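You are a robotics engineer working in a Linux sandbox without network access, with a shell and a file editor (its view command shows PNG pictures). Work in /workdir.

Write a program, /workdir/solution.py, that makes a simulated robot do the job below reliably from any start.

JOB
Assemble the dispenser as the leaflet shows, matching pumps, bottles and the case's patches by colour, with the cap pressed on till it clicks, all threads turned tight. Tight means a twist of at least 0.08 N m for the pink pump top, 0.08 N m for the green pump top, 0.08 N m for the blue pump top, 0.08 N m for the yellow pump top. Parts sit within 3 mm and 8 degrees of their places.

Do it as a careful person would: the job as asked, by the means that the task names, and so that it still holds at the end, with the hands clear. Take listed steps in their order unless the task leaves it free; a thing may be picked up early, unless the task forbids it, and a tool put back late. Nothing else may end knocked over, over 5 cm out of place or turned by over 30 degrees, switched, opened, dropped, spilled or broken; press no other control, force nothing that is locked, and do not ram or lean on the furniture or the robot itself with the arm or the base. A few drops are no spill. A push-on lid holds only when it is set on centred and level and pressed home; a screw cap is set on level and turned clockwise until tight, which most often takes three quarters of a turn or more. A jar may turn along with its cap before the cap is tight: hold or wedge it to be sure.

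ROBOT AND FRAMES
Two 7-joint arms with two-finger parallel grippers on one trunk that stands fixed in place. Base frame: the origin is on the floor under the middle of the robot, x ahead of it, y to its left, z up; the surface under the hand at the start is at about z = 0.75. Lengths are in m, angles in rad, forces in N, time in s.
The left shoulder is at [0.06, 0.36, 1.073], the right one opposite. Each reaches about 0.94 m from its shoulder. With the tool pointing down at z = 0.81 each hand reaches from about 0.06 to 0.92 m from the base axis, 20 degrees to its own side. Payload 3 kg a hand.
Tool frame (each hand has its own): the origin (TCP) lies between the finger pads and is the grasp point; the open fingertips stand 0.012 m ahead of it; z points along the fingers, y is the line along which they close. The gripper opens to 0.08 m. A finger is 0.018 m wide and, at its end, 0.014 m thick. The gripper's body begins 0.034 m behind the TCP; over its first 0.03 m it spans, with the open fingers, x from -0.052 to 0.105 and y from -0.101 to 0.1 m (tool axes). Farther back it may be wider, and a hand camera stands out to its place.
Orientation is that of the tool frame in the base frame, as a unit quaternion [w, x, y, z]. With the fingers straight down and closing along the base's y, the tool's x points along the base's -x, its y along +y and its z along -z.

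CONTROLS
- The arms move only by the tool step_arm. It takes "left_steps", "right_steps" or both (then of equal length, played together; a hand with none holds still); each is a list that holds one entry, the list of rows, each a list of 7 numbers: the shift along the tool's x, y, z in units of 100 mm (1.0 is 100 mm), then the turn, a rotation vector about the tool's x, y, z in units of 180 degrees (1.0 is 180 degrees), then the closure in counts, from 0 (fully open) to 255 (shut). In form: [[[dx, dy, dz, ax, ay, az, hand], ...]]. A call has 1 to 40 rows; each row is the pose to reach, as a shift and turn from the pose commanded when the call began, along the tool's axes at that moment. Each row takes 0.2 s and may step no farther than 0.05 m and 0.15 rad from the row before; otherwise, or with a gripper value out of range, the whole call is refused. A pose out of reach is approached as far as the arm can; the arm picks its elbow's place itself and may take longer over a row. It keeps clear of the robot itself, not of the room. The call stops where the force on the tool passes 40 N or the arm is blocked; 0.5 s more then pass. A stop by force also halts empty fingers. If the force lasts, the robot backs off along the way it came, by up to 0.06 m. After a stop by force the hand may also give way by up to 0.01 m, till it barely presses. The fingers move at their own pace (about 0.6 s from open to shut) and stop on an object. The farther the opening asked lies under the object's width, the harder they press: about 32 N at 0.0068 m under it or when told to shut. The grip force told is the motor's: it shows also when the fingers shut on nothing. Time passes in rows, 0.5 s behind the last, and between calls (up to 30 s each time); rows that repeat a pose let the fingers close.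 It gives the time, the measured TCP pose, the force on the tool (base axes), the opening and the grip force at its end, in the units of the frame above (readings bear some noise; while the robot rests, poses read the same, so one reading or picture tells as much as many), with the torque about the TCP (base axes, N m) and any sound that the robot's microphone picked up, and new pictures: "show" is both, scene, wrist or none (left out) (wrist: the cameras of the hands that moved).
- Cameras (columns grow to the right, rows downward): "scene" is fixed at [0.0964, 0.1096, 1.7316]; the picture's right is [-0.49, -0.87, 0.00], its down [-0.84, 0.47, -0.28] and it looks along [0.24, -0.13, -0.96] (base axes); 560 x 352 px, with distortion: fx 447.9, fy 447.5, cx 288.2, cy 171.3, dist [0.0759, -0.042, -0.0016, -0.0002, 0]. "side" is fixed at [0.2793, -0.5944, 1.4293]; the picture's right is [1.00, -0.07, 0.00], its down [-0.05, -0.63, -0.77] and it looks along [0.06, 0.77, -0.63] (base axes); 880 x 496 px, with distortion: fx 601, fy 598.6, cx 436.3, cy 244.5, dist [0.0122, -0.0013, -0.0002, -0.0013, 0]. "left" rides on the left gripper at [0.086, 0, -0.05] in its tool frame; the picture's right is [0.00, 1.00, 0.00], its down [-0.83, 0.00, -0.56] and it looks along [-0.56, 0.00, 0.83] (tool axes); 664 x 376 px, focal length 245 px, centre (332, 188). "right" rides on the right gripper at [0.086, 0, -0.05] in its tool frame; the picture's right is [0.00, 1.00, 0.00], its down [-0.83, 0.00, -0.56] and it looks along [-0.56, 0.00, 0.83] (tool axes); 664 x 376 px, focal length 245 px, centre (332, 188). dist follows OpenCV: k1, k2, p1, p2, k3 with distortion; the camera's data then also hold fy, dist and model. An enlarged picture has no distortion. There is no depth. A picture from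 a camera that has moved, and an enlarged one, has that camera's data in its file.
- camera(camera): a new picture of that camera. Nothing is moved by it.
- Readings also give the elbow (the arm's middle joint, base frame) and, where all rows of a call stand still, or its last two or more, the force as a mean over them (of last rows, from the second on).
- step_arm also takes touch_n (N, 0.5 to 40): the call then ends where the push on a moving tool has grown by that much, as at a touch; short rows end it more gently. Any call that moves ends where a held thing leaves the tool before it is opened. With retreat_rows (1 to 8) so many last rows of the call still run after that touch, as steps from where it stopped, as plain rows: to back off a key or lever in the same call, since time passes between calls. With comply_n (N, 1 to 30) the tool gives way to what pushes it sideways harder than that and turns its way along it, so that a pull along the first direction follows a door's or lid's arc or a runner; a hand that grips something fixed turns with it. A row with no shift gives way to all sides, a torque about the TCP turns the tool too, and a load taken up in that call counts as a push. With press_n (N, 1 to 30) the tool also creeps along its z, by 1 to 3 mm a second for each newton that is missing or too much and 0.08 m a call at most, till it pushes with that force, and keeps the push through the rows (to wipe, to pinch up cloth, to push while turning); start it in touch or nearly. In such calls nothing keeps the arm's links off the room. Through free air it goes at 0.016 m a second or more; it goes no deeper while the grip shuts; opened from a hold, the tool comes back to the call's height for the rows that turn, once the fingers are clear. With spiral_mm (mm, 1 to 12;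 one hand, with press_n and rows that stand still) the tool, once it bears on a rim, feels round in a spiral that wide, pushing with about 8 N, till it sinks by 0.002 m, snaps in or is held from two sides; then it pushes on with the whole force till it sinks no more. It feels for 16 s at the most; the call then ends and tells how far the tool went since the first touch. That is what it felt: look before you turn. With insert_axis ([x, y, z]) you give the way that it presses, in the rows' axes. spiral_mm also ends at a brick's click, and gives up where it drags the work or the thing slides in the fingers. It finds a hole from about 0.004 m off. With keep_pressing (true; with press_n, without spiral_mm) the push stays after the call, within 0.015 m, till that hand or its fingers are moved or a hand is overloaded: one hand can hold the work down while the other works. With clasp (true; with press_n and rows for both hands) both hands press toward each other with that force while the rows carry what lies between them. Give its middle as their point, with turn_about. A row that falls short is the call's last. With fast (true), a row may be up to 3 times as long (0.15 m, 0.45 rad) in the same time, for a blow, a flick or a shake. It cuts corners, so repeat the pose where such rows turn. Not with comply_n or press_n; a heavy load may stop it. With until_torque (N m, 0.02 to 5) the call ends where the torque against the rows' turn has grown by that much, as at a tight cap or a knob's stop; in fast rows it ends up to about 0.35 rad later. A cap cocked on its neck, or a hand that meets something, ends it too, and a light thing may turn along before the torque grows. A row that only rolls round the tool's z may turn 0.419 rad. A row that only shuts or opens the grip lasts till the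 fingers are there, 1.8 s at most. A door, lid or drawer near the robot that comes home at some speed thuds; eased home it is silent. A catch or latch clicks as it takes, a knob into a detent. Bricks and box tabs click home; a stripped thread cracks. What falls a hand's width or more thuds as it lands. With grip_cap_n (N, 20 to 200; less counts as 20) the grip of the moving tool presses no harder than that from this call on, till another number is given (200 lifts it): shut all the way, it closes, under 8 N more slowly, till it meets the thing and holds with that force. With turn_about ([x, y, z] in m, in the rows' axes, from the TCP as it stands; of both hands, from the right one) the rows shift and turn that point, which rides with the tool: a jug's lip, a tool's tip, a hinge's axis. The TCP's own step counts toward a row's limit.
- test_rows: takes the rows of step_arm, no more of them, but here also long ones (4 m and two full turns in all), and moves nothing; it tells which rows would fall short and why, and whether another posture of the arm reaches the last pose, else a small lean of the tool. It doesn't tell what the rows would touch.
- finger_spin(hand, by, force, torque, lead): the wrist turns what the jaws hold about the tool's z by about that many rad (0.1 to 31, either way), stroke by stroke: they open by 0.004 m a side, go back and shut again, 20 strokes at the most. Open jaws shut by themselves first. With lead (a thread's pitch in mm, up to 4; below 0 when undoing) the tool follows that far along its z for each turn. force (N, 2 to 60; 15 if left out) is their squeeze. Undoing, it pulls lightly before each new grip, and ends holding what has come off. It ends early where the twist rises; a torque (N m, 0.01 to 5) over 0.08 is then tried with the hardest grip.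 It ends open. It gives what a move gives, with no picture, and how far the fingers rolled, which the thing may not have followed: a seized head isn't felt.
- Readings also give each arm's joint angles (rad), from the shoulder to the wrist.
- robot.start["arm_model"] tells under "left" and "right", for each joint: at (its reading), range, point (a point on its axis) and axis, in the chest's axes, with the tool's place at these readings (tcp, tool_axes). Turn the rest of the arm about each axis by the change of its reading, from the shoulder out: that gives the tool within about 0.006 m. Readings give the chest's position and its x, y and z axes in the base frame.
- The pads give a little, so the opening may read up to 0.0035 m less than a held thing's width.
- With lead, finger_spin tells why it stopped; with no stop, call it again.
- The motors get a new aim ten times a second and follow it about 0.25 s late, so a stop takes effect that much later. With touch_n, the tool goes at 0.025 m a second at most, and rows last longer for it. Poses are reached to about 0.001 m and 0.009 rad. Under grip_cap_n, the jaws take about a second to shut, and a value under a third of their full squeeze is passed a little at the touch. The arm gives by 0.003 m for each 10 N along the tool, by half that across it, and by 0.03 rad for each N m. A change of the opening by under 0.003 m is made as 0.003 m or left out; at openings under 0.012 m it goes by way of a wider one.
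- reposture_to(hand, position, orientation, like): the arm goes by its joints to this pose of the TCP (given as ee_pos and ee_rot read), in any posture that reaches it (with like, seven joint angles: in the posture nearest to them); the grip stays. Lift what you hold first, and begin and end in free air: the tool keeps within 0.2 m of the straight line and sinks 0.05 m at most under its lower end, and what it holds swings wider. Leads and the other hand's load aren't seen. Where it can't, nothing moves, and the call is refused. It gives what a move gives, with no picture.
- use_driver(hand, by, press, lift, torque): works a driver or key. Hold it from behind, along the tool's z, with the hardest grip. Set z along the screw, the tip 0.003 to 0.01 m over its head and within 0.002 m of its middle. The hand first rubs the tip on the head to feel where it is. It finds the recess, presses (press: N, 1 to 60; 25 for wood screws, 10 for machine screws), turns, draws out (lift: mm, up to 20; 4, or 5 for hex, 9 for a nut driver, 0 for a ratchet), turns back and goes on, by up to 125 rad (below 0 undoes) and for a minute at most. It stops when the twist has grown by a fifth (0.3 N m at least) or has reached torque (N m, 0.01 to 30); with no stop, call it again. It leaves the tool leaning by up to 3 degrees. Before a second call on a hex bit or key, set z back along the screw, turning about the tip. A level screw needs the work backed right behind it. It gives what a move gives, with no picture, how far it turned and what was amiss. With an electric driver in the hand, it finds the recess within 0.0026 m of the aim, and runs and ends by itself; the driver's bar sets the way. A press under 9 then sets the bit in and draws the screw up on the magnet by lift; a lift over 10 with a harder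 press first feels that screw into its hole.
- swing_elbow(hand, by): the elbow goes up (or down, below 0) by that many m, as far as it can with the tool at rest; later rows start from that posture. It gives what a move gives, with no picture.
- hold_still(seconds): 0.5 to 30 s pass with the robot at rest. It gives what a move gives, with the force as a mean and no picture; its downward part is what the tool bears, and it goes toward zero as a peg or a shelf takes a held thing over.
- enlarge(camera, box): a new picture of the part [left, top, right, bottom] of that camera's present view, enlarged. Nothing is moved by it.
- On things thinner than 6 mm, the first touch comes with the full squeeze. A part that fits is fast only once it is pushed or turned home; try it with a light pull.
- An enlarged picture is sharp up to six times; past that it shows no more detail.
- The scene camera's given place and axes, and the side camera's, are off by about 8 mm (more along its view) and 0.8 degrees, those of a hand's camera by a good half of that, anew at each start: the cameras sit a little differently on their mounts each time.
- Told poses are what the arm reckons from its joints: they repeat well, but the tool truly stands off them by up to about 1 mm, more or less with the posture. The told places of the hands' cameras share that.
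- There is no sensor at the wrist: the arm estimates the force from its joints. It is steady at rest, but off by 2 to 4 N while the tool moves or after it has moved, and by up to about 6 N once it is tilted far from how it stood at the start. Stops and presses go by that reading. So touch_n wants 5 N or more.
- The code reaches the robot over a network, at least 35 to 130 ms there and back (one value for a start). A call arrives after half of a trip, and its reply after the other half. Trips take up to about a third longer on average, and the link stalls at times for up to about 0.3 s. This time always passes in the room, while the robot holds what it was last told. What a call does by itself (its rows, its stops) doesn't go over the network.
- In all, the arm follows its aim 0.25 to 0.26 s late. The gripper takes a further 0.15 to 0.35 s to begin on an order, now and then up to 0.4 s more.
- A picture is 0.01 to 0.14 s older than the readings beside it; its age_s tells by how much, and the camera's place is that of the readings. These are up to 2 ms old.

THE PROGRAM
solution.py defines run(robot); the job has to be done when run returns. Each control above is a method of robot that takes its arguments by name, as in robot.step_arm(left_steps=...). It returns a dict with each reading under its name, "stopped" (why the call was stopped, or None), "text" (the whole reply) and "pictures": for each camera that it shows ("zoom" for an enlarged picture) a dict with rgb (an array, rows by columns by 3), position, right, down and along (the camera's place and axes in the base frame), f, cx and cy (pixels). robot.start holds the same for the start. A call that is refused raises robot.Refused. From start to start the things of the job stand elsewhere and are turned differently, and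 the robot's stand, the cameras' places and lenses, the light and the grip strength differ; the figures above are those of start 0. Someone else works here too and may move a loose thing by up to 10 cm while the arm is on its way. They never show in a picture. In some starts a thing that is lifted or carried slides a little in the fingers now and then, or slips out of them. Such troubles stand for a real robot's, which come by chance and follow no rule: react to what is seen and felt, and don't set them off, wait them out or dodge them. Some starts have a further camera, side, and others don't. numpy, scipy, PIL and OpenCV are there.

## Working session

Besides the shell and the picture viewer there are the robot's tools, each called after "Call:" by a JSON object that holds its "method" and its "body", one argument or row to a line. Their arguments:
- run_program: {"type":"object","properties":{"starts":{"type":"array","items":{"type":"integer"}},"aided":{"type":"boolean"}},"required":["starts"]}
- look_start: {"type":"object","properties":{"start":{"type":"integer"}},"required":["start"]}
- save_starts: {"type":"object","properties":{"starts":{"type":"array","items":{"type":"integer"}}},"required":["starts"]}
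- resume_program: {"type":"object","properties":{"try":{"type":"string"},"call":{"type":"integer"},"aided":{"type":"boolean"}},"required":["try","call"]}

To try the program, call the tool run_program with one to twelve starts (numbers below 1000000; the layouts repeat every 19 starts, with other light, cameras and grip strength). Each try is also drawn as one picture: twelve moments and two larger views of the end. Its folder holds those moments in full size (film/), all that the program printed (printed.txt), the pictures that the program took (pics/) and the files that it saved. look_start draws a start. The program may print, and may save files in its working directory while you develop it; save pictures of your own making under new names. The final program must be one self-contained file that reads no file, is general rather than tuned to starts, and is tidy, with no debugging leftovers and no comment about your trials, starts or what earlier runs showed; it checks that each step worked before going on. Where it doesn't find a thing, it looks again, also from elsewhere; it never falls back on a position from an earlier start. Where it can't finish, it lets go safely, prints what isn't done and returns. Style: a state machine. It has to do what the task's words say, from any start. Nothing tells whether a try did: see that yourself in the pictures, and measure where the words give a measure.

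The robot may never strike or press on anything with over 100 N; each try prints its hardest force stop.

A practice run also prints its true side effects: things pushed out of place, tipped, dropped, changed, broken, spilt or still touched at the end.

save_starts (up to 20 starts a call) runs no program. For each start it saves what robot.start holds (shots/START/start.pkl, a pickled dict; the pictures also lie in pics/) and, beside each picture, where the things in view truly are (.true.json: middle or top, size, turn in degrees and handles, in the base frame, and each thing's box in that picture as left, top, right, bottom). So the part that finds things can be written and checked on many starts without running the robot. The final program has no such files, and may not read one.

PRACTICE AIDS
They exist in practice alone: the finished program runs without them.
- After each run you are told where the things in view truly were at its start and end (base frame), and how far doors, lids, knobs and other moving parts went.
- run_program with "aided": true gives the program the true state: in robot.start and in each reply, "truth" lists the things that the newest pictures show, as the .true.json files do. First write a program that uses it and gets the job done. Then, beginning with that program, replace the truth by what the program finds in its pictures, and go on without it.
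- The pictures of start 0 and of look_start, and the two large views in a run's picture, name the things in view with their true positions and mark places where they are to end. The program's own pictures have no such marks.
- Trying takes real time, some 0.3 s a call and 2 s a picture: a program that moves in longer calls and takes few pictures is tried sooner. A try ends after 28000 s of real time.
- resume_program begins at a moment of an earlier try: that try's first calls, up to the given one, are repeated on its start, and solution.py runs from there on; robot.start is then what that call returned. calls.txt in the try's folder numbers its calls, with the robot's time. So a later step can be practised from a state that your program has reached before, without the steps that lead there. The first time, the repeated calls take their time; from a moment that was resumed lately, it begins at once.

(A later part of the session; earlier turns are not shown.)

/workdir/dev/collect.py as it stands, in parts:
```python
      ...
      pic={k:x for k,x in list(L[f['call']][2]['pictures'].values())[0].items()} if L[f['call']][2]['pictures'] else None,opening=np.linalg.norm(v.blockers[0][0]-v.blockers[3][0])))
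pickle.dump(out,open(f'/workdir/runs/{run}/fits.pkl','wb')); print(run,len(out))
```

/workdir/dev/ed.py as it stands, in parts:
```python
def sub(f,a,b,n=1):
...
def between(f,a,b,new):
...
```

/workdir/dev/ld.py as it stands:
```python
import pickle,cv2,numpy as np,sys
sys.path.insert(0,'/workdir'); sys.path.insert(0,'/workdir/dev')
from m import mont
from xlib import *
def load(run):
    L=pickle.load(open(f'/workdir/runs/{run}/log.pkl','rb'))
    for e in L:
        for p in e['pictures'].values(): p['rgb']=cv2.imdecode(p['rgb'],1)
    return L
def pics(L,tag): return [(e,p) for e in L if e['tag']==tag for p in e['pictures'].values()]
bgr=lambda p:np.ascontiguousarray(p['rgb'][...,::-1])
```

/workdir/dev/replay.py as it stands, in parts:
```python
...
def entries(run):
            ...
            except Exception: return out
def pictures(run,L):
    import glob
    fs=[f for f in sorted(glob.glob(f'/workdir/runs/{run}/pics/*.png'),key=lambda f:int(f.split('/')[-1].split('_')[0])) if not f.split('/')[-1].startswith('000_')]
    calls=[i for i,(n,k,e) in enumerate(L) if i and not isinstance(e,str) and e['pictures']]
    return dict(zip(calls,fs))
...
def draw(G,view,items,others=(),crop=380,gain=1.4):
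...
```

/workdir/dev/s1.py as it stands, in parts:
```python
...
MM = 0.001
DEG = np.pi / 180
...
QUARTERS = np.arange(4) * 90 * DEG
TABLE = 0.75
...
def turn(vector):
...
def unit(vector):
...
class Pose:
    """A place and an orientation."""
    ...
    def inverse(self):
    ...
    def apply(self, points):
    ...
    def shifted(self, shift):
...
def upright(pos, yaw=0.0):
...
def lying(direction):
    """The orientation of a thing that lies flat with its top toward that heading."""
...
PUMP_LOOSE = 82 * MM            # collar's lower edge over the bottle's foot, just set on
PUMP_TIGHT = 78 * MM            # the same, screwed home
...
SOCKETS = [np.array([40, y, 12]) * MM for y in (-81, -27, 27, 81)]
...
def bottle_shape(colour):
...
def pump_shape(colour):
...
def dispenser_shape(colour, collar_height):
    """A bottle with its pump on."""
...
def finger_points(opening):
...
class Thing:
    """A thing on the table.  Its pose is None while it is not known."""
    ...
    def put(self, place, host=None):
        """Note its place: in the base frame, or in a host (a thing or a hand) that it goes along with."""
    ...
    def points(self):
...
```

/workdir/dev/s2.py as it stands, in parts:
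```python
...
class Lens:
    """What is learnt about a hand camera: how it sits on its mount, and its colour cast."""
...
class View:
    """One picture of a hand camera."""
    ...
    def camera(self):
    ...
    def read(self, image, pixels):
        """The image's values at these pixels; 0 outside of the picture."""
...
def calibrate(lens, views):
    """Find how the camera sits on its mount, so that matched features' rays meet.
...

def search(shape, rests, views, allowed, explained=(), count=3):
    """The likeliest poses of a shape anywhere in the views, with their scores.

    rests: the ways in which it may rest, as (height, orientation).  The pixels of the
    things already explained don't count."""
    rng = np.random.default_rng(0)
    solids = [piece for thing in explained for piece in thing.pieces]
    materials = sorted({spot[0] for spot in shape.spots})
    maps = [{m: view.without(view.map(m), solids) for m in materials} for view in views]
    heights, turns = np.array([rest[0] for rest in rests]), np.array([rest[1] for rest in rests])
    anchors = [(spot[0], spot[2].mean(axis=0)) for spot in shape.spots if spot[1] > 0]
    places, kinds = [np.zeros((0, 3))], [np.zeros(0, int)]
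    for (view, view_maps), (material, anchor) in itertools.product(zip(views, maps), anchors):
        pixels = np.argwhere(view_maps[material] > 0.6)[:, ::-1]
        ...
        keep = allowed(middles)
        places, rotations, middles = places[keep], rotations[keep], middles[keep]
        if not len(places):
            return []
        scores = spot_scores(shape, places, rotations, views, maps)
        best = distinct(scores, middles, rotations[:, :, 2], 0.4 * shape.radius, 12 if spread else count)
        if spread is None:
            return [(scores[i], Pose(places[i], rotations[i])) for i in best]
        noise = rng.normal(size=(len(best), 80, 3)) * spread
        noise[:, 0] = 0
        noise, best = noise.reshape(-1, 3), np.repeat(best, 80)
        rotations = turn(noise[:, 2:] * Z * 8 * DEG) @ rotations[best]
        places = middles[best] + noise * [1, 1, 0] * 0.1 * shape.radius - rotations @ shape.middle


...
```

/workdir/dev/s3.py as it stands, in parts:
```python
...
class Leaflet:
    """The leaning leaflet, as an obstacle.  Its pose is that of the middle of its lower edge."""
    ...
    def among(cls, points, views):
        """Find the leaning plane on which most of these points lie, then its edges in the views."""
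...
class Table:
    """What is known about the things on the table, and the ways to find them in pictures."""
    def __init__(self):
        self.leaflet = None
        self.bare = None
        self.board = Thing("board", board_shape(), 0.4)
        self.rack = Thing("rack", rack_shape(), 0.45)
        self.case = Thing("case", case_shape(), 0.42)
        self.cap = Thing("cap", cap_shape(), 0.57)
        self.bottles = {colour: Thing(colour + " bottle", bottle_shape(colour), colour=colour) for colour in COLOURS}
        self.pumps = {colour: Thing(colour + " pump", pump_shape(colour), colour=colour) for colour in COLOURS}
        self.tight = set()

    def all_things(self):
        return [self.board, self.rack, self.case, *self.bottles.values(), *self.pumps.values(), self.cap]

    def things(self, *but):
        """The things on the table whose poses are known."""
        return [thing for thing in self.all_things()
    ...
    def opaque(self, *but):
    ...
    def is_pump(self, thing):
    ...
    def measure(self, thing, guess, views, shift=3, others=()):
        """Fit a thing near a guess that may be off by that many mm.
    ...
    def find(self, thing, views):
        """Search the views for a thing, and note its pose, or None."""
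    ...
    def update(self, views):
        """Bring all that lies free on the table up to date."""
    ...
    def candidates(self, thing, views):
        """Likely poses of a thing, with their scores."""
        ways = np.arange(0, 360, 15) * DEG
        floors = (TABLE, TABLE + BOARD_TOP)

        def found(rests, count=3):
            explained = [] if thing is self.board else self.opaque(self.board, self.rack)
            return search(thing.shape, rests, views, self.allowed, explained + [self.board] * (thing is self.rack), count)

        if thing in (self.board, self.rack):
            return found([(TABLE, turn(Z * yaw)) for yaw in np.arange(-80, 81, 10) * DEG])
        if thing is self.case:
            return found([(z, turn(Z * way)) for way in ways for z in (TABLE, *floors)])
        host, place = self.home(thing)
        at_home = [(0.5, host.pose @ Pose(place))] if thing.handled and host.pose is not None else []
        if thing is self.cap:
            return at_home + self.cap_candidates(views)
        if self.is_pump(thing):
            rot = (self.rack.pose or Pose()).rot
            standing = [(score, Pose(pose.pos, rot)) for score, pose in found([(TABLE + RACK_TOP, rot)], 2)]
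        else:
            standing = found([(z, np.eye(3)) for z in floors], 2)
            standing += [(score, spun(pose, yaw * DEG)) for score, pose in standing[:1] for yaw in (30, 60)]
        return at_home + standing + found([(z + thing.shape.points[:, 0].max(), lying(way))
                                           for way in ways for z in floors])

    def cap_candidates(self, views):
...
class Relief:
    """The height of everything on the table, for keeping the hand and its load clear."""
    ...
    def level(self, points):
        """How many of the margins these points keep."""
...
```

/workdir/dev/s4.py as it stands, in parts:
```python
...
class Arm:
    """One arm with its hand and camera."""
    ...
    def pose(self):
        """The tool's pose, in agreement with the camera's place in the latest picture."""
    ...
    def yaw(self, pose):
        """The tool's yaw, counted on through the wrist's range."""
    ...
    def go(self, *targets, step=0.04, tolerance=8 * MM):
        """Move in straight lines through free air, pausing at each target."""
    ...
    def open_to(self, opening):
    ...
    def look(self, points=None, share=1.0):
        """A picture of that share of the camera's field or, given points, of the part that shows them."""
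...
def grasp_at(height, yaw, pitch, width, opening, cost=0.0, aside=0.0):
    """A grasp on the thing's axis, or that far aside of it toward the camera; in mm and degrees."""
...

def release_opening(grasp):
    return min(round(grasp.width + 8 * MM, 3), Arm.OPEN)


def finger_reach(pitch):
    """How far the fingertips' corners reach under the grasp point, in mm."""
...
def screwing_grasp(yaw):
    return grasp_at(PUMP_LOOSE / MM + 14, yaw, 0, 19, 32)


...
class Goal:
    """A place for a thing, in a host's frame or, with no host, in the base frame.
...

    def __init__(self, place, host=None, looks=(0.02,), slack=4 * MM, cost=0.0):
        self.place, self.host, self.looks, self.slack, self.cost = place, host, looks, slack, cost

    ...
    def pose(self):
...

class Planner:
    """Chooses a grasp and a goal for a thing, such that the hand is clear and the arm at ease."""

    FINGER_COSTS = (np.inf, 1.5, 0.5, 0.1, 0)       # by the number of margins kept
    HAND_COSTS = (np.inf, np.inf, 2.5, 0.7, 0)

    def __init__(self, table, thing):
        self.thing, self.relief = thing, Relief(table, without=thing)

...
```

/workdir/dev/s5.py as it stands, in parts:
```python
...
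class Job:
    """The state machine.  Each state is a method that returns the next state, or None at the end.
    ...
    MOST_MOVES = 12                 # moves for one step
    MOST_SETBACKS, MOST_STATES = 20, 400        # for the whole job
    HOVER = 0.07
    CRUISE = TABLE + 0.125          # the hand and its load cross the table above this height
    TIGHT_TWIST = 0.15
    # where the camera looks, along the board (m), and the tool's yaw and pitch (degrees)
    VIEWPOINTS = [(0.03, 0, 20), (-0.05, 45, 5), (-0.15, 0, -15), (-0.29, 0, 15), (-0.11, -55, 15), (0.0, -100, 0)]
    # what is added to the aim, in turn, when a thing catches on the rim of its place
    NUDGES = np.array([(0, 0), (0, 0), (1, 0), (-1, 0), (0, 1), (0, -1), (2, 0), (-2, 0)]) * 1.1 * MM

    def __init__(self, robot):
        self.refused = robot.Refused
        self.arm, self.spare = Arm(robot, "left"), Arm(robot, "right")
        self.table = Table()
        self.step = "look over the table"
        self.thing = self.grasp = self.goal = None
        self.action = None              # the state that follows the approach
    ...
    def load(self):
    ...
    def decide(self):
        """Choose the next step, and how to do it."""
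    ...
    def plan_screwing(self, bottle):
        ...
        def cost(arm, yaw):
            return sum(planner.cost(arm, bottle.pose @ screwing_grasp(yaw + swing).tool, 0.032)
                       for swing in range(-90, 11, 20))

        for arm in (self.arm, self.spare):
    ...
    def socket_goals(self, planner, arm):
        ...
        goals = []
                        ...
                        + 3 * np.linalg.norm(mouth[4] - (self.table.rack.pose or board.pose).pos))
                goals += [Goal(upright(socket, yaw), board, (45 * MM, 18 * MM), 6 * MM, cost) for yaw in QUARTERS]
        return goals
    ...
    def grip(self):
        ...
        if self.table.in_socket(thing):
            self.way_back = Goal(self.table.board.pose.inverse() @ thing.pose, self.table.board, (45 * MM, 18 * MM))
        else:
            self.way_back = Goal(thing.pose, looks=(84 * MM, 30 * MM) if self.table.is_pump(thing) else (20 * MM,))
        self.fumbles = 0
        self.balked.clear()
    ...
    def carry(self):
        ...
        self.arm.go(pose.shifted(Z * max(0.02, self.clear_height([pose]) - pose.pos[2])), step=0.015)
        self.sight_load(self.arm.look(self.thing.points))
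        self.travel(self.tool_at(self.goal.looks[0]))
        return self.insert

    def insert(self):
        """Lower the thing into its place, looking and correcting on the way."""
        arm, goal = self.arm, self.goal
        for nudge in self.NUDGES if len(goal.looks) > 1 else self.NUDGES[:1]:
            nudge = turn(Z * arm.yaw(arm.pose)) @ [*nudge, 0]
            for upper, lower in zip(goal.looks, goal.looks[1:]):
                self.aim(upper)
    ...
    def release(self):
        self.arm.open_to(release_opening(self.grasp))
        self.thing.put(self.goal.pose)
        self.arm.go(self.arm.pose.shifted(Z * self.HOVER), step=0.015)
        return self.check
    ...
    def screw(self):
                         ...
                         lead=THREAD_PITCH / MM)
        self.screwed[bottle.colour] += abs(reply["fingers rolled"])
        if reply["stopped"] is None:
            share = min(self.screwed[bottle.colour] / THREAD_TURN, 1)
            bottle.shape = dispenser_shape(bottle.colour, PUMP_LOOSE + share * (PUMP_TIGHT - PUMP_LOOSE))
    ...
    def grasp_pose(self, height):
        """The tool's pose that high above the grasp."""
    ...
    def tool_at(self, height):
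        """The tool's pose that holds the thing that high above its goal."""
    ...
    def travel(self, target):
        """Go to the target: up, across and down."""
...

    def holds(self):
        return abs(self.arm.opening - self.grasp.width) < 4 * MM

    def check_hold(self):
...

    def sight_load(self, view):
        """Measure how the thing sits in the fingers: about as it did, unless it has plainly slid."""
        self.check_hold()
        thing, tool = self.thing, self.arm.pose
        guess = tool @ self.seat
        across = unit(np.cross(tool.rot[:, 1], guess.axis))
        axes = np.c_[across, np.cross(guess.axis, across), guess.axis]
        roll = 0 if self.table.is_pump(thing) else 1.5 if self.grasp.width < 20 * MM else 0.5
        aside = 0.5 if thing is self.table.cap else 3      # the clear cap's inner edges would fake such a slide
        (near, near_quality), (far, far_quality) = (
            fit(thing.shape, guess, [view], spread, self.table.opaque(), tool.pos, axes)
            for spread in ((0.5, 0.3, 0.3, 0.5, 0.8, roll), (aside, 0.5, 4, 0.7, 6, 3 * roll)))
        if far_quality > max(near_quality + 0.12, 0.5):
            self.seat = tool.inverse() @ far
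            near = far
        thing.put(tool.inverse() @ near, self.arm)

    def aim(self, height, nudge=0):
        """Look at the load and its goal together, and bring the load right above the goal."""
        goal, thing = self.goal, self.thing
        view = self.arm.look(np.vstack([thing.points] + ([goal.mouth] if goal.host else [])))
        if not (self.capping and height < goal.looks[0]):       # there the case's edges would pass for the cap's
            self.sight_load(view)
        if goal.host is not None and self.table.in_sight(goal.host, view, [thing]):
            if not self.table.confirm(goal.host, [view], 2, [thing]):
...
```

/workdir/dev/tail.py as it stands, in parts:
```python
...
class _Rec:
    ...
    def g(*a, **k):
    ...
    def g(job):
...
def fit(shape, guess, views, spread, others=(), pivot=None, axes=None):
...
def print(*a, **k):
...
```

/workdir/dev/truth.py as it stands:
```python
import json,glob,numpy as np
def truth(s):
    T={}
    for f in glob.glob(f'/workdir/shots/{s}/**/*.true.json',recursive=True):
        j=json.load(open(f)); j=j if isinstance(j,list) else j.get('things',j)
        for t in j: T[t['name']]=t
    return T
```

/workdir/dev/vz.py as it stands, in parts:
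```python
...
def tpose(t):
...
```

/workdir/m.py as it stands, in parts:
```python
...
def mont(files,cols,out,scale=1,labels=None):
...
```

```bash
cd /workdir; cat > t3.py <<'E'
exec(open('/workdir/dev/ed.py').read())
s2,s3,s4,s5=['/workdir/dev/s%d.py'%i for i in (2,3,4,5)]
# release
sub(s4,'''def release_opening(grasp):
    return min(round(grasp.width + 8 * MM, 3), Arm.OPEN)
''','''def release_opening(grasp):
    """The least opening for letting go.  A nozzle that points at a finger needs more, or it is hooked."""
    nozzle = grasp.width < 20 * MM and abs(grasp.tool.rot[0, 1]) > 0.8
    return min(round(grasp.width + (15 if nozzle else 8) * MM, 3), Arm.OPEN)
''')
sub(s5,'''        self.arm.open_to(release_opening(self.grasp))
        self.thing.put(self.goal.pose)
''','''        self.open_up()
        self.thing.put(self.goal.pose)
''')
sub(s5,'''        arm.open_to(release_opening(self.grasp))
        thing.put(thing.pose)
''','''        self.open_up()
        thing.put(thing.pose)
''')
sub(s5,'''    def holds(self):
        return abs(self.arm.opening - self.grasp.width) < 4 * MM
''','''    def open_up(self):
        """Let go of the load, opening wide where there is room."""
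        wide = self.grasp.opening
        roomy = Relief(self.table).level(self.arm.pose.apply(finger_points(wide))) > 1
        self.arm.open_to(max(wide * roomy, release_opening(self.grasp)))

    def holds(self):
        return self.arm.opening > self.grasp.width / 2
''')
sub(s5,'''        self.screwed[bottle.colour] += abs(reply["fingers rolled"])
''','''        self.screwed[bottle.colour] += abs(reply["fingers rolled"])
        arm.open_to(self.grasp.opening)
''')
sub(s5,'''            return sum(planner.cost(arm, bottle.pose @ screwing_grasp(yaw + swing).tool, 0.032)
                       for swing in range(-90, 11, 20))
''','''            grasps = [screwing_grasp(yaw + swing) for swing in range(-90, 11, 20)]
            return sum(planner.cost(arm, bottle.pose @ grasp.tool, grasp.opening) for grasp in grasps)
''')
sub(s4,"grasp_at(PUMP_LOOSE / MM + 14, yaw, 0, 19, 32)","grasp_at(PUMP_LOOSE / MM + 14, yaw, 0, 19, 34)")
# search with all freedoms
sub(s2,'''def search(shape, rests, views, allowed, explained=(), count=3):
    """The likeliest poses of a shape anywhere in the views, with their scores.

    rests: the ways in which it may rest, as (height, orientation).  The pixels of the
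    things already explained don't count."""
''','''def search(shape, rests, views, allowed, explained=(), count=3, leaning=False):
    """The likeliest poses of a shape anywhere in the views, with their scores.

    rests: the ways in which it may rest, as (height, orientation); they hold only roughly
    if it may be leaning.  The pixels of the things already explained don't count."""
''')
sub(s2,'''        noise = rng.normal(size=(len(best), 80, 3)) * spread
        noise[:, 0] = 0
        noise, best = noise.reshape(-1, 3), np.repeat(best, 80)
        rotations = turn(noise[:, 2:] * Z * 8 * DEG) @ rotations[best]
        places = middles[best] + noise * [1, 1, 0] * 0.1 * shape.radius - rotations @ shape.middle
''','''        noise = rng.normal(size=(len(best), 300 if leaning else 80, 5)) * [1, 1, leaning, leaning, 1] * spread
        noise[:, 0] = 0
        best, noise = np.repeat(best, noise.shape[1]), noise.reshape(-1, 5)
        rotations = turn(noise[:, 4:] * Z * 8 * DEG) @ rotations[best] @ turn(noise[:, 3:4] * Y * 8 * DEG)
        places = middles[best] + noise[:, :3] * 0.1 * shape.radius - rotations @ shape.middle
''')
sub(s3,'''        def found(rests, count=3):
            explained = [] if thing is self.board else self.opaque(self.board, self.rack)
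            return search(thing.shape, rests, views, self.allowed, explained + [self.board] * (thing is self.rack), count)
''','''        def found(rests, count=3, leaning=False):
            explained = [] if thing is self.board else self.opaque(self.board, self.rack)
            explained += [self.board] * (thing is self.rack)
            return search(thing.shape, rests, views, self.allowed, explained, count, leaning)
''')
sub(s3,'''        return at_home + standing + found([(z + thing.shape.points[:, 0].max(), lying(way))
                                           for way in ways for z in floors])
''','''        flat = found([(z + thing.shape.points[:, 0].max(), lying(way)) for way in ways for z in floors])
        slants = [turn(Z * way) @ turn(Y * tilt * DEG) for way in ways for tilt in range(15, 150, 12)]
        rests = [(z - (thing.shape.points @ rot[2]).min(), rot) for rot in slants for z in (TABLE, TABLE + 0.02)]
        return at_home + standing + flat + (found(rests, leaning=True) if self.surveyed else [])
''')
sub(s3,'''        self.tight = set()

''','''        self.tight = set()

    @property
    def surveyed(self):
        return self.bare is not None and any(thing.handled for thing in self.all_things())

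''')
E
python3 t3.py; cat dev/ed.py; cat o1.txt o2.txt; cat dev/plan.py | head -60; cat dev/vz.py
```

```text
def sub(f,a,b,n=1):
    f='/workdir/dev/'+f+'.py'; s=open(f).read(); assert s.count(a)>=1,(f,a); assert n==0 or s.count(a)==1,('many',a); open(f,'w').write(s.replace(a,b))
def between(f,a,b,new):
    f='/workdir/dev/'+f+'.py'; s=open(f).read(); i=s.index(a); j=s.index(b,i+1) if b else len(s); open(f,'w').write(s[:i]+new+s[j:])
import sys,os; exec(open('/workdir/dev/vz.py').read())
for _f in ('s4','s5'): exec(compile(open(f'/workdir/dev/{_f}.py').read(),_f+'.py','exec'))
class Fake:
    class Refused(Exception): pass
    start={}
def get_table(s):
    f=f'/tmp/tab{s}.pkl'
    if os.path.exists(f) and not os.environ.get('FRESH'): return pickle.load(open(f,'rb'))
    L=load(f'009_start{s}'); lens=Lens(); t0=time.time()
    ov=[View(p,lens,0.08) for e,p in pics(L,'over')]; V=[View(p,lens,0.08) for tag in('cal','calz') for e,p in pics(L,tag)]
    table=Table(); table.find(table.board,ov); pts=calibrate(lens,ov+V); table.leaflet=Leaflet.among(pts,ov+V); table.update(ov+V); dz=table.height_error(ov+V); lens.error=lens.error.shifted(Z@CAMERA.rot*dz); table.update(ov+V); print('dz %.1f'%(dz/MM),'then %.1f'%(table.height_error(ov+V)/MM))
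    T=truth(s); out=[]
    for th in table.all_things():
        key={'board': 'bottle board', 'rack': 'pump rack', 'case': 'dispenser case', 'cap': 'dispenser cap'}.get(th.name) or th.name.replace('bottle', 'travel bottle').replace('pump', 'pump top')
        dz = {'bottle': 0.0445, 'pump': -0.0185, 'case': 0.03, 'cap': 0.0345, 'board': 0.013, 'rack': 0.044}[th.name.split()[-1]]
        out.append(th.name+(' NONE' if th.pose is None else ' ?' if key not in T else ' %.1f'%np.linalg.norm((th.pose.apply(Z*dz)-T[key]['centre'])/MM)))
    print('start',s,'cpu %.0f'%(time.time()-t0),', '.join(out))
    pickle.dump(table,open(f,'wb')); return table
if __name__=='__main__':
  for s in map(int,sys.argv[1:]):
    job=Job(Fake()); job.table=table=get_table(s); Arm.reaches=lambda *a:True; Arm.wound_up=False
    for k in range(24):
        t0=time.time()
        try: st=job.decide()
        except Setback as e: print('   SETBACK',job.step,e); break
        if st==job.finish: break
        if st==job.change_arms: job.arm,job.spare=job.spare,job.arm; print('   change arms'); continue
        th,a=job.thing,job.arm
        if job.action==job.screw: table.tight.add(th.colour); th.shape=dispenser_shape(th.colour,PUMP_TIGHT); continue
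        pl=Planner(table,th); p,q=job.grasp_pose(0),job.tool_at(0)
        print('   %-36s'%job.step,'grasp',(job.grasp.tool.pos/MM).round(0),'open %.0f'%(job.grasp.opening/MM),'yaw %.0f lean %.0f'%(a.yaw(p)/DEG,180-p.tilt/DEG),'-> yaw %.0f lean %.0f'%(a.yaw(q)/DEG,180-q.tilt/DEG),job.goal.host.name if job.goal.host else job.goal.pose.pos,'cost %.1f %.1f %.1f'%(job.grasp.cost,pl.cost(a,p,job.grasp.opening),pl.goal_cost(a,job.grasp,job.goal)),'cpu %.1f'%(time.time()-t0))
        g=job.goal
        th.put(g.pose); table.note_arrivals()
        if th is table.cap and g.host: job.clicked=True
import sys,time,pickle; sys.path.insert(0,'/workdir/dev'); sys.path.insert(0,'/workdir')
from ld import load,pics,bgr,mont
from truth import truth
for _f in ('s1','s2','s3'): exec(compile(open(f'/workdir/dev/{_f}.py').read(),_f+'.py','exec'))
np.set_printoptions(precision=4,suppress=True,linewidth=200)
def draw(view,items,others=(),crop=None,gain=1.3):
    k=1; im=np.clip(view.rgb[...,::-1]*gain,0,255).astype(np.uint8); allp=[]
    P=[px for shape,pose in items for m,pts,px,n in visible_edges(shape,pose,view,others)]
    P=np.vstack(P) if P else np.array([[332.,188]]); o=np.zeros(2)
    if crop:
        c=(P.min(0)+P.max(0))/2; h=(P.max(0)-P.min(0)).max()/2*1.15+6; k=crop/2/h; o=c-h
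        im=cv2.warpAffine(im,np.array([[k,0,-o[0]*k],[0,k,-o[1]*k]]),(crop,crop),flags=cv2.INTER_CUBIC)
    im=np.ascontiguousarray(im)
    for p in ((P-o)*k).round().astype(int): cv2.circle(im,tuple(map(int,p)),1 if crop else 0,(0,0,255),-1)
    return im
def tpose(t):
    n=t['name']; c=np.array(t['centre'],float); yaw=(t['yaw']+90)*DEG
    dz={'travel':0.0445,'pump top':-0.0185,'case':0.03,'cap':0.0345,'board':0.013,'rack':0.044}
    return upright(c-Z*[v for k,v in dz.items() if k in n][0],yaw)Traceback (most recent call last):
  File "/workdir/t3.py", line 4, in <module>
    sub(s4,'''def release_opening(grasp):
    ~~~^^^^^^^^^^^^^^^^^^^^^^^^^^^^^^^^^^
        return min(round(grasp.width + 8 * MM, 3), Arm.OPEN)
        ^^^^^^^^^^^^^^^^^^^^^^^^^^^^^^^^^^^^^^^^^^^^^^^^^^^^
    ...<3 lines>...
        return min(round(grasp.width + (15 if nozzle else 8) * MM, 3), Arm.OPEN)
        ^^^^^^^^^^^^^^^^^^^^^^^^^^^^^^^^^^^^^^^^^^^^^^^^^^^^^^^^^^^^^^^^^^^^^^^^
    ''')
    ^^^^
  File "<string>", line 2, in sub
FileNotFoundError: [Errno 2] No such file or directory: '/workdir/dev//workdir/dev/s4.py.py'
```

```bash
cd /workdir; python3 - <<'E'
s=open('t3.py').read()
s=s.replace("['/workdir/dev/s%d.py'%i for i in (2,3,4,5)]","'s2','s3','s4','s5'")
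i=s.index("sub(s3,'''        return at_home + standing + found([(z + thing")
s=s[:i]+'''sub(s3,"""        return at_home + standing + found([(z + thing.shape.points[:, 0].max(), lying(way))
                                           for way in ways for z in floors])
""","""        likely = standing + found([(z + thing.shape.points[:, 0].max(), lying(way)) for way in ways for z in floors])
        if thing.handled or max([score for score, _ in likely], default=0) < 0.7:
            slants = [turn(Z * way) @ turn(Y * tilt * DEG) for way in ways for tilt in range(15, 150, 12)]
            likely += found([(z - (thing.shape.points @ rot[2]).min(), rot)
                             for rot in slants for z in (TABLE, TABLE + 0.02)], leaning=True)
        return at_home + likely
""")
'''
open('t3.py','w').write(s)
E
python3 t3.py; cat o1.txt o2.txt
```

```text
(no output)
```

```bash
cd /workdir; cat > t3.py <<'E'
exec(open('/workdir/dev/ed.py').read())
between('s5','    def sight_load(self, view):','    def aim(self','''    def sight_load(self, view):
        """Measure how the thing sits in the fingers: about as it did, unless it has plainly slid."""
        self.check_hold()
        thing, tool = self.thing, self.arm.pose
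        guess = tool @ self.seat
        across = unit(np.cross(tool.rot[:, 1], guess.axis))
        axes = np.c_[across, np.cross(guess.axis, across), guess.axis]
        roll = 0 if self.table.is_pump(thing) else 1.5 if self.grasp.width < 20 * MM else 0.5

        def fitted(sunk, *spread):
            return fit(thing.shape, guess.shifted(-Z * sunk * MM), [view], spread, self.table.opaque(), tool.pos, axes)

        pose, quality = fitted(0, 0.5, 0.3, 0.3, 0.5, 0.8, roll)
        downward = 0.5 + 3.5 * np.abs(axes[2])
        slides = [(0.11 + sunk / 200, sunk, downward) for sunk in (2, 10, 18)]      # doubt, depth and spread
        slides += [(0.25, 0, (6, 0.5, 6))] * (thing is not self.table.cap)          # its inner edges would fake this
        for doubt, sunk, spread in slides:
            if quality + doubt < 1:
                slid, slid_quality = fitted(sunk, *spread, 0.7, 6, 3 * roll)
                if slid_quality > max(quality + doubt, 0.5):
                    pose, quality, self.seat = slid, slid_quality - doubt, tool.inverse() @ slid
        thing.put(tool.inverse() @ pose, self.arm)

''')
sub('s5','''        self.sight_load(self.arm.look(self.thing.points))
        self.travel(''','''        self.sight_load(self.arm.look(self.thing.points))
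        slide = np.linalg.norm(self.thing.place.inverse().pos - self.grasp.tool.pos)
        if slide > 7 * MM and not self.thing.stands and self.goal is not self.way_back:
            print(f"The {self.thing.name} has slid in the fingers, and is taken anew.")
            return self.put_back
        self.travel(''')
sub('s5','''    NUDGES = np.array([(0, 0), (0, 0), (1, 0), (-1, 0), (0, 1), (0, -1), (2, 0), (-2, 0)]) * 1.1 * MM
''','''    NUDGES = np.array([(0, 0), (0, 0), (1, 0), (-1, 0), (0, 1), (0, -1), (2, 0), (-2, 0)]) * MM
''')
sub('s5','''            nudge = turn(Z * arm.yaw(arm.pose)) @ [*nudge, 0]
''','''            nudge = turn(Z * arm.yaw(arm.pose)) @ [*nudge, 0] * (1.1 if self.capping else 2)
''')
sub('s5','''            self.way_back = Goal(self.table.board.pose.inverse() @ thing.pose, self.table.board, (45 * MM, 18 * MM))
        else:
            self.way_back = Goal(thing.pose, looks=(84 * MM, 30 * MM) if self.table.is_pump(thing) else (20 * MM,))
''','''            self.way_back = socket_goal(self.table.board, self.table.board.pose.inverse() @ thing.pose)
        elif self.table.is_pump(thing) and thing.stands:
            self.way_back = Goal(thing.pose, None, (84 * MM, 30 * MM), 9 * MM)
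        else:
            self.way_back = Goal(thing.pose)
''')
sub('s5','''                goals += [Goal(upright(socket, yaw), board, (45 * MM, 18 * MM), 6 * MM, cost) for yaw in QUARTERS]''','''                goals += [socket_goal(board, upright(socket, yaw), cost) for yaw in QUARTERS]''')
sub('s4','looks=(0.02,), slack=4 * MM, cost=0.0):','looks=(20 * MM,), slack=25 * MM, cost=0.0):')
sub('s4','''class Planner:''','''def socket_goal(board, place, cost=0.0):
    return Goal(place, board, (45 * MM, 18 * MM), 6 * MM, cost)


class Planner:''')
E
python3 t3.py; sleep 420; cat o1.txt o2.txt
```

```text
018_start27 197
018_start29 155
018_start30 149
018_start22 137
018_start33 128
018_start28 153
017_start42 151
017_start43 137
018_start32 65
```

```bash
cd /workdir; export OMP_NUM_THREADS=1 OPENBLAS_NUM_THREADS=1; cat > dev/fitlib.py <<'E'
import sys; exec(open('/workdir/dev/vz.py').read())
def shape_of(name,nsol,top=None):
    w=name.split()
    if w[-1]=='bottle': return bottle_shape(w[0]) if nsol==2 else dispenser_shape(w[0],(top-0.0331) if top else PUMP_TIGHT)
    if w[-1]=='pump': return pump_shape(w[0])
    return {'board':board_shape,'rack':rack_shape,'case':case_shape,'cap':cap_shape}[name]()
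shape_of=functools.lru_cache(None)(shape_of)
def key(n): return {'board': 'bottle board', 'rack': 'pump rack', 'case': 'dispenser case', 'cap': 'dispenser cap'}.get(n) or n.replace('bottle', 'travel bottle').replace('pump', 'pump top')
def view_of(f):
    lens=Lens(); lens.error=Pose(*f['error']); lens.cast=f['cast']
    return View(dict(f['pic'],rgb=cv2.imread(f['file'])[...,::-1].copy()),lens,f['opening'])
def others_of(f):
    out=[]
    for n,k,p in f['others']: t=Thing(n,shape_of(n,k)); t.put(Pose(*p)); out.append(t)
    return out
def fits(run): return [f for f in pickle.load(open(f'/workdir/runs/{run}/fits.pkl','rb')) if f['name']!='?' and f['pic']]
E
cat > t4.py <<'E'
exec(open('/workdir/dev/fitlib.py').read())
import glob
for run in sorted(p.split('/')[-2] for p in glob.glob('runs/*/fits.pkl')):
    F=fits(run)
    for f in F:
        if f['name']!='board': continue
        v=view_of(f); oth=others_of(f); lean=180-v.tool.tilt/DEG
        if lean<30: continue
        T=tpose(f['truth']['bottle board']); load=[o for o in oth if 'bottle' in o.name][-1]
        sock=min(SOCKETS,key=lambda s:np.linalg.norm((T.apply(s)-load.pose.pos)[:2]))+Z*0.014
        sh=shape_of('board',0); g=Pose(*f['guess']); d=unit((T.apply(sock)-v.camera.pos)*[1,1,0]); A=np.c_[d,np.cross(Z,d),Z]
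        out=['guess %s'%((g.apply(sock)-T.apply(sock))@A/MM).round(1)[:2]]
        for sp in ((2,2,0,0,0,1),(2,2,1,0,0,1),(2,2,1,.3,.3,1)):
            p,q=fit(sh,g,[v],sp,oth,g.apply(sh.middle)); out.append('%s q%.2f'%(((p.apply(sock)-T.apply(sock))@A/MM).round(1),q))
        print(run[4:],f['call'],'lean %.0f h %.0f'%(lean,(load.pose.pos[2]-0.762)/MM),*out)
E
python3 t4.py
```

```text
start42 81 lean 46 h 45 guess [-0.3 -0.5] [-0.8  0.3  0. ] q0.79 [-0.5  0.4 -0.1] q0.79 [-0.6  0.3 -0.2] q0.79
start42 87 lean 46 h 19 guess [-0.8  0.3] [-0.6  0.1  0. ] q0.80 [-0.5  0.1 -0. ] q0.81 [-0.4  0.  -0.2] q0.82
start43 55 lean 40 h 46 guess [0.1 1.1] [1.3 0.4 0. ] q0.51 [ 1.8  0.4 -0.5] q0.52 [ 1.8  0.4 -0.5] q0.52
start43 58 lean 40 h 18 guess [1.3 0.4] [3.3 0.1 0. ] q0.45 [ 3.5  0.2 -0.2] q0.46 [ 3.5  0.2 -0.2] q0.46
start22 234 lean 45 h 45 guess [0.1 0.6] [-1.9 -0.3  0. ] q0.72 [-0.5 -0.7 -1.2] q0.84 [-0.4 -0.6 -1.3] q0.85
start22 238 lean 46 h 17 guess [-1.9 -0.2] [ 0.3 -0.9  0. ] q0.63 [ 1.4 -0.7 -1.1] q0.80 [ 1.3 -0.7 -1. ] q0.80
start27 215 lean 49 h 46 guess [ 0.4 -0.1] [-0.8 -1.7  0. ] q0.44 [ 0.6 -1.2 -1.2] q0.48 [ 0.5 -1.2 -1.1] q0.48
start27 219 lean 48 h 19 guess [-0.8 -1.7] [ 0.9 -1.6  0. ] q0.27 [ 1.3 -1.4 -0.4] q0.28 [ 1.2 -1.4 -0.3] q0.29
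start27 375 lean 40 h 46 guess [ 0.3 -0.1] [-0.6 -0.   0. ] q0.56 [ 0.8 -0.1 -1.4] q0.71 [ 0.6 -0.2 -1.2] q0.73
start27 380 lean 40 h 19 guess [-0.6 -0. ] [-0.2 -0.8  0. ] q0.54 [ 1.4 -0.4 -1.2] q0.70 [ 0.9 -0.7 -0.8] q0.72
start27 388 lean 38 h 44 guess [-0.2 -0.7] [-0.4 -0.1  0. ] q0.55 [ 1.2 -0.1 -1.3] q0.72 [ 1.  -0.2 -1.1] q0.72
start27 391 lean 38 h 18 guess [-0.4 -0.1] [-0.1 -0.6  0. ] q0.54 [ 0.7 -0.2 -1.1] q0.68 [ 1.1 -0.5 -0.9] q0.71
start27 398 lean 38 h 45 guess [-0.1 -0.6] [-0.2 -0.1  0. ] q0.59 [ 1.1 -0.2 -1.2] q0.73 [ 0.9 -0.4 -1. ] q0.74
start27 403 lean 38 h 18 guess [-0.2 -0.1] [-0.1 -0.7  0. ] q0.55 [ 1.3 -0.3 -1.2] q0.71 [ 1.  -0.5 -0.9] q0.72
start27 408 lean 37 h 45 guess [ 1.8 -0.5] [ 0.  -0.1  0. ] q0.58 [ 1.4 -0.1 -1.4] q0.74 [ 1.2 -0.2 -1.2] q0.74
start27 412 lean 38 h 18 guess [ 0.  -0.1] [-2.  -0.6  0. ] q0.55 [ 0.8 -0.4 -1.1] q0.68 [ 0.7 -0.6 -0.8] q0.70
start27 420 lean 38 h 44 guess [-2.  -0.6] [-1.  -0.3  0. ] q0.54 [ 1.4 -0.3 -1.1] q0.68 [ 1.2 -0.5 -0.8] q0.70
start27 424 lean 38 h 17 guess [-1.  -0.3] [ 0.  -0.6  0. ] q0.54 [ 0.6 -0.3 -1.1] q0.67 [ 0.5 -0.6 -0.8] q0.67
start27 430 lean 38 h 45 guess [ 0.  -0.6] [-0.  -0.1  0. ] q0.57 [ 1.3 -0.2 -1.3] q0.71 [ 1.1 -0.3 -1. ] q0.72
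start27 434 lean 38 h 18 guess [-0.  -0.1] [ 0.2 -0.9  0. ] q0.51 [ 0.7 -0.5 -1.2] q0.66 [ 0.5 -0.8 -0.8] q0.67
start27 439 lean 38 h 44 guess [-0.1 -0.9] [-0.1 -0.2  0. ] q0.55 [ 1.4 -0.1 -1.4] q0.73 [ 1.2 -0.2 -1.2] q0.73
start27 443 lean 38 h 18 guess [-0.1 -0.2] [ 0.1 -0.6  0. ] q0.58 [ 0.6 -0.4 -0.9] q0.68 [ 0.4 -0.7 -0.5] q0.69
start29 230 lean 49 h 46 guess [ 1.1 -0.9] [0.7 0.2 0. ] q0.57 [ 1.6  0.3 -0.7] q0.59 [ 1.3  0.2 -0.5] q0.60
start29 233 lean 49 h 17 guess [0.7 0.2] [-0.1  0.5  0. ] q0.45 [ 1.9  0.5 -1. ] q0.52 [ 1.8  0.6 -0.8] q0.53
start29 240 lean 48 h 45 guess [-0.2  0.6] [0.4 0.  0. ] q0.51 [ 1.5  0.2 -1. ] q0.57 [ 1.2  0.1 -0.7] q0.59
start29 243 lean 47 h 18 guess [0.4 0. ] [0.4 0.3 0. ] q0.50 [ 2.1  0.5 -0.9] q0.56 [ 1.9  0.5 -0.7] q0.56
start29 248 lean 48 h 45 guess [0.4 0.3] [0.9 0.4 0. ] q0.56 [ 1.6  0.5 -0.6] q0.59 [ 1.3  0.4 -0.4] q0.61
start29 251 lean 47 h 18 guess [0.9 0.4] [0.  0.5 0. ] q0.51 [ 1.9  0.6 -0.9] q0.57 [ 1.7  0.6 -0.8] q0.58
start29 256 lean 48 h 45 guess [0.  0.5] [0.5 0.4 0. ] q0.53 [ 1.4  0.6 -0.8] q0.58 [ 1.1  0.5 -0.6] q0.60
start29 262 lean 47 h 17 guess [0.5 0.4] [0.2 0.3 0. ] q0.49 [ 4.5  0.3 -1.4] q0.57 [ 4.2  0.2 -1.2] q0.57
start30 236 lean 53 h 44 guess [ 0.8 -0.7] [1.2 0.6 0. ] q0.67 [ 1.6  0.6 -0.3] q0.68 [ 1.5  0.5 -0.2] q0.68
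start30 239 lean 53 h 17 guess [1.2 0.6] [3.9 0.3 0. ] q0.49 [ 4.3  0.4 -0.3] q0.52 [ 4.2  0.2 -0.2] q0.52
start30 244 lean 53 h 45 guess [3.9 0.3] [1.3 0.6 0. ] q0.65 [ 1.9  0.6 -0.4] q0.66 [ 1.9  0.5 -0.4] q0.66
start30 247 lean 52 h 18 guess [1.3 0.6] [3.  0.1 0. ] q0.46 [ 3.3  0.1 -0.2] q0.48 [ 3.2  0.  -0.1] q0.47
start30 252 lean 52 h 45 guess [2.  0.1] [1.1 0.9 0. ] q0.64 [ 1.7  0.9 -0.4] q0.66 [ 1.7  0.8 -0.4] q0.66
start30 255 lean 52 h 19 guess [1.1 0.9] [1.8 0.6 0. ] q0.52 [ 2.3  0.7 -0.2] q0.53 [ 2.   0.5 -0.1] q0.53
start63 273 lean 49 h 45 guess [-1.   0.6] [-0.3  0.5  0. ] q0.54 [ 1.1  0.7 -1. ] q0.63 [ 0.9  0.6 -0.9] q0.63
start63 278 lean 49 h 17 guess [-0.3  0.6] [ 1.5 -0.   0. ] q0.48 [ 3.   0.6 -1.3] q0.64 [ 2.9  0.5 -1.2] q0.65
```

```bash
cd /workdir; export OMP_NUM_THREADS=1 OPENBLAS_NUM_THREADS=1; cat > t4.py <<'E'
exec(open('/workdir/dev/fitlib.py').read())
import glob
DZ={'bottle': 0.0445, 'pump': -0.0185, 'cap': 0.0345}
n=0; t0=time.time()
for run in sorted(p.split('/')[-2] for p in glob.glob('runs/*/fits.pkl')):
    for f in fits(run):
        if f['axes'] is None or f['spread'][1]!=0.3: continue
        v=view_of(f); oth=others_of(f); sh=shape_of(f['name'],f['nsol'],round(f['top'],4)); g=Pose(*f['guess']); axes=f['axes']; roll=f['spread'][5]; n+=1
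        def fitted(sunk,*spread): return fit(sh,g.shifted(-Z*sunk*MM),[v],spread,oth,f['pivot'],axes)
        pose,quality=fitted(0,*f['spread']); q0=quality; p0=pose
        down=0.5+3.5*np.abs(axes[2]); took=None; qs=[]
        slides=[(0.11+s/200,s,down) for s in (2,10,18)]+[(0.25,0,(6,.5,6))]*(f['name']!='cap')
        for doubt,sunk,spread in slides:
            if quality+doubt<1:
                s,sq=fitted(sunk,*spread,.7,6,3*roll); qs.append(round(float(sq),2))
                if sq>max(quality+doubt,.5): pose,quality,took=s,sq-doubt,sunk
        t=f['truth'].get(key(f['name'])); dz=DZ[f['name'].split()[-1]]
        e0,e=[((p.apply(Z*dz)-t['centre'])/MM).round(1) for p in (p0,pose)]
        if took is not None or np.linalg.norm(e)>3: print(run[4:],f['call'],f['name'],'q0 %.2f'%q0,qs,'took',took,e0,e,'tilt %.0f'%(pose.tilt/DEG),t.get('tilt'))
print(n,time.time()-t0)
E
timeout 570 python3 t4.py
```

```text
start42 58 green bottle q0 0.56 [0.71, 0.69, 0.63, 0.71] took 2 [-0.6  0.6 -0. ] [-0.8  0.8 -3.6] tilt 96 90
start42 61 green bottle q0 0.69 [0.67, 0.67, 0.67, 0.65] took None [ 0.3  0.8 -4.4] [ 0.3  0.8 -4.4] tilt 90 84
start27 256 green bottle q0 0.14 [0.91, 0.91, 0.9] took 2 [-1.3  0.1 17.6] [-1.1 -0.1 -0.3] tilt 87 87
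start27 289 green bottle q0 0.23 [0.91, 0.91, 0.84] took 2 [ 0.1 -0.8 14.5] [-0.8  0.2  0.3] tilt 99 100
start27 292 green bottle q0 0.22 [0.47, 0.52, 0.47, 0.56] took 10 [ 0.8 -0.3 14.8] [-1.2 -0.4  1. ] tilt 98 99
start27 312 green bottle q0 0.23 [0.55, 0.93, 0.81] took 10 [-0.6  1.3 17.1] [-1.   2.5  0.7] tilt 93 95
start27 315 green bottle q0 0.24 [0.28, 0.49, 0.4, 0.39] took None [ 0.3 -0.7 16.6] [ 0.3 -0.7 16.6] tilt 89 99
start27 388 green bottle q0 0.79 [0.83, 0.82, 0.76] took None [-0.3 -3.8  0.9] [-0.3 -3.8  0.9] tilt 0 2
start27 391 green bottle q0 0.79 [0.79, 0.69, 0.65] took None [-0.3 -3.7 -0.1] [-0.3 -3.7 -0.1] tilt 0 2
start27 398 green bottle q0 0.80 [0.83, 0.85, 0.85] took None [-0.5 -3.5  0.7] [-0.5 -3.5  0.7] tilt 1 2
start27 403 green bottle q0 0.79 [0.78, 0.78, 0.65] took None [-0.2 -3.4 -0.1] [-0.2 -3.4 -0.1] tilt 0 2
start27 412 green bottle q0 0.81 [0.8, 0.69] took None [-1.1 -3.   0.6] [-1.1 -3.   0.6] tilt 0 2
start27 420 green bottle q0 0.78 [0.81, 0.79, 0.75] took None [-0.1 -3.4  1. ] [-0.1 -3.4  1. ] tilt 0 2
start27 424 green bottle q0 0.82 [0.8, 0.74] took None [-0.8 -3.4  0.5] [-0.8 -3.4  0.5] tilt 0 2
start27 430 green bottle q0 0.79 [0.76, 0.78, 0.74] took None [-0.1 -3.4  0. ] [-0.1 -3.4  0. ] tilt 0 2
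start27 434 green bottle q0 0.78 [0.78, 0.7, 0.69] took None [-0.3 -3.1  0.1] [-0.3 -3.1  0.1] tilt 0 2
start27 439 green bottle q0 0.76 [0.77, 0.74, 0.69] took None [-0.6 -3.  -0.2] [-0.6 -3.  -0.2] tilt 0 2
start27 443 green bottle q0 0.80 [0.78, 0.72, 0.68] took None [-0.8 -3.   0.4] [-0.8 -3.   0.4] tilt 0 2
start29 233 green bottle q0 0.72 [0.86, 0.73, 0.69, 0.89] took 2 [-1.3 -0.1 -0.4] [-2.5 -0.3 -1.9] tilt 3 1
start29 240 green bottle q0 0.83 [0.82, 0.85] took None [-3.3  0.1 -2.1] [-3.3  0.1 -2.1] tilt 1 1
start29 243 green bottle q0 0.86 [0.86] took None [-3.8 -0.3 -2.4] [-3.8 -0.3 -2.4] tilt 0 1
start29 248 green bottle q0 0.83 [0.84, 0.85] took None [-3.4 -0.  -1.5] [-3.4 -0.  -1.5] tilt 1 1
start29 251 green bottle q0 0.86 [0.86] took None [-3.7 -0.6 -2.5] [-3.7 -0.6 -2.5] tilt 1 2
start29 256 green bottle q0 0.84 [0.84] took None [-3.6 -0.2 -2.1] [-3.6 -0.2 -2.1] tilt 0 1
start29 262 green bottle q0 0.85 [0.84] took None [-3.8 -0.7 -2.3] [-3.8 -0.7 -2.3] tilt 0 1
start32 62 yellow pump q0 0.74 [0.91, 0.87, 0.13] took 2 [1.1 0.6 2. ] [2.4 1.3 1.4] tilt 3 1
start33 204 pink bottle q0 0.85 [0.98] took 2 [ 0.9  0.3 -0.6] [ 0.6 -0.1  0.3] tilt 1 1
331 38.57374286651611
```

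```bash
cd /workdir; export OMP_NUM_THREADS=1 OPENBLAS_NUM_THREADS=1; cat > t3.py <<'E'
exec(open('/workdir/dev/ed.py').read())
sub('s5','(0.11 + sunk / 200, sunk, downward)','(0.17 + sunk / 300, sunk, downward)')
sub('s5','slides += [(0.25, 0,','slides += [(0.27, 0,')
sub('s4','return Goal(place, board, (45 * MM, 18 * MM), 6 * MM, cost)','return Goal(place, board, (42 * MM,), 6 * MM, cost)')
sub('s5','for nudge in self.NUDGES if len(goal.looks) > 1 else self.NUDGES[:1]:','for nudge in self.NUDGES:')
E
python3 t3.py
cat > t5.py <<'E'
exec(open('/workdir/dev/fitlib.py').read())
for _f in ('s4','s5'): exec(compile(open(f'/workdir/dev/{_f}.py').read(),_f+'.py','exec'))
from replay import entries,pictures
run='018_start32'; L=entries(run); P=pictures(run,L); f=fits(run)[0]
lens=Lens(); lens.error=Pose(*f['error']); lens.cast=f['cast']; lens.calibrated=True
def views(a,b): return [View(dict(list(L[i][2]['pictures'].values())[0],rgb=cv2.imread(P[i])[...,::-1].copy()),lens,0.036) for i in P if a<=i<=b]
V0=views(0,25); table=Table(); table.find(table.board,V0[:2]); table.leaflet=Leaflet.among(calibrate(Lens(),V0),V0); table.update(V0)
V=views(167,184); print(len(V))
for c in('yellow','blue'):
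    del table.pumps[c]; table.tight.add(c); table.bottles[c].shape=dispenser_shape(c,PUMP_TIGHT); table.bottles[c].handled=True; table.bottles[c].put(None)
t0=time.time(); table.update(V); print(time.time()-t0)
b=table.bottles['blue']
for s,g in table.candidates(b,V):
    p,q=table.measure(b,g,V,4); print('%.2f q%.2f'%(s,q),g.apply(Z*.0445),'%.0f'%(g.tilt/DEG),p.apply(Z*.0445),'%.0f'%(p.tilt/DEG))
print([t for i in range(167,184) for t in L[i][2].get('truth',[]) if t['name']=='blue travel bottle'][-1])
print(b.pose and (b.pose.pos,b.pose.tilt/DEG))
mont([draw(v,[(b.shape,b.pose)],table.opaque(b),crop=380) for v in V[:8]],4,'v1.png')
class Fake:
    class Refused(Exception): pass
    start={}
job=Job(Fake()); job.table=table; Arm.reaches=lambda *a:True; Arm.wound_up=False
st=job.decide(); a=job.arm; p,q=job.grasp_pose(0),job.tool_at(0)
print(job.step,'grasp',(job.grasp.tool.pos/MM).round(0),'yaw %.0f lean %.0f'%(a.yaw(p)/DEG,180-p.tilt/DEG),'-> yaw %.0f lean %.0f'%(a.yaw(q)/DEG,180-q.tilt/DEG),job.goal.host.name if job.goal.host else job.goal.pose.pos,job.grasp.width)
E
python3 t5.py
```

```text
10
19.609656810760498
0.50 q0.42 [0.4322 0.0698 0.7965] 0 [0.4608 0.0601 0.8022] 27
0.39 q0.29 [ 0.5611 -0.1504  0.7945] 0 [ 0.5651 -0.1533  0.7945] 0
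0.38 q0.20 [ 0.5557 -0.1278  0.7945] 0 [ 0.5604 -0.1429  0.7945] 0
0.39 q0.29 [ 0.5611 -0.1504  0.7945] 0 [ 0.5651 -0.1534  0.7945] 0
0.39 q0.29 [ 0.5611 -0.1504  0.7945] 0 [ 0.5651 -0.1532  0.7945] 0
0.43 q0.19 [ 0.5701 -0.1567  0.7734] 90 [ 0.5666 -0.1637  0.7732] 81
0.39 q0.17 [ 0.5728 -0.1699  0.7614] 90 [ 0.5752 -0.1726  0.7638] 98
0.38 q0.17 [ 0.5755 -0.1773  0.7614] 90 [ 0.5738 -0.1814  0.7612] 84
0.61 q0.25 [ 0.5487 -0.1201  0.8028] 94 [ 0.552  -0.1178  0.8064] 100
0.59 q0.35 [ 0.5562 -0.1318  0.7955] 75 [ 0.5557 -0.1287  0.7943] 72
0.50 q0.23 [ 0.5601 -0.1273  0.7867] 111 [ 0.5646 -0.1258  0.788 ] 116
{'name': 'blue travel bottle', 'centre': [0.459, 0.062, 0.81], 'size': [0.023, 0.023, 0.089], 'yaw': -105.0, 'tilt': 148, 'foot_top_z': [0.764, 0.856]}
(array([0.4373, 0.0742, 0.85  ]), np.float64(147.88442468429918))Traceback (most recent call last):
  File "/workdir/t5.py", line 22, in <module>
    st=job.decide(); a=job.arm; p,q=job.grasp_pose(0),job.tool_at(0)
  File "s5.py", line 149, in decide
Setback: there is no way to get at the blue bottle
```

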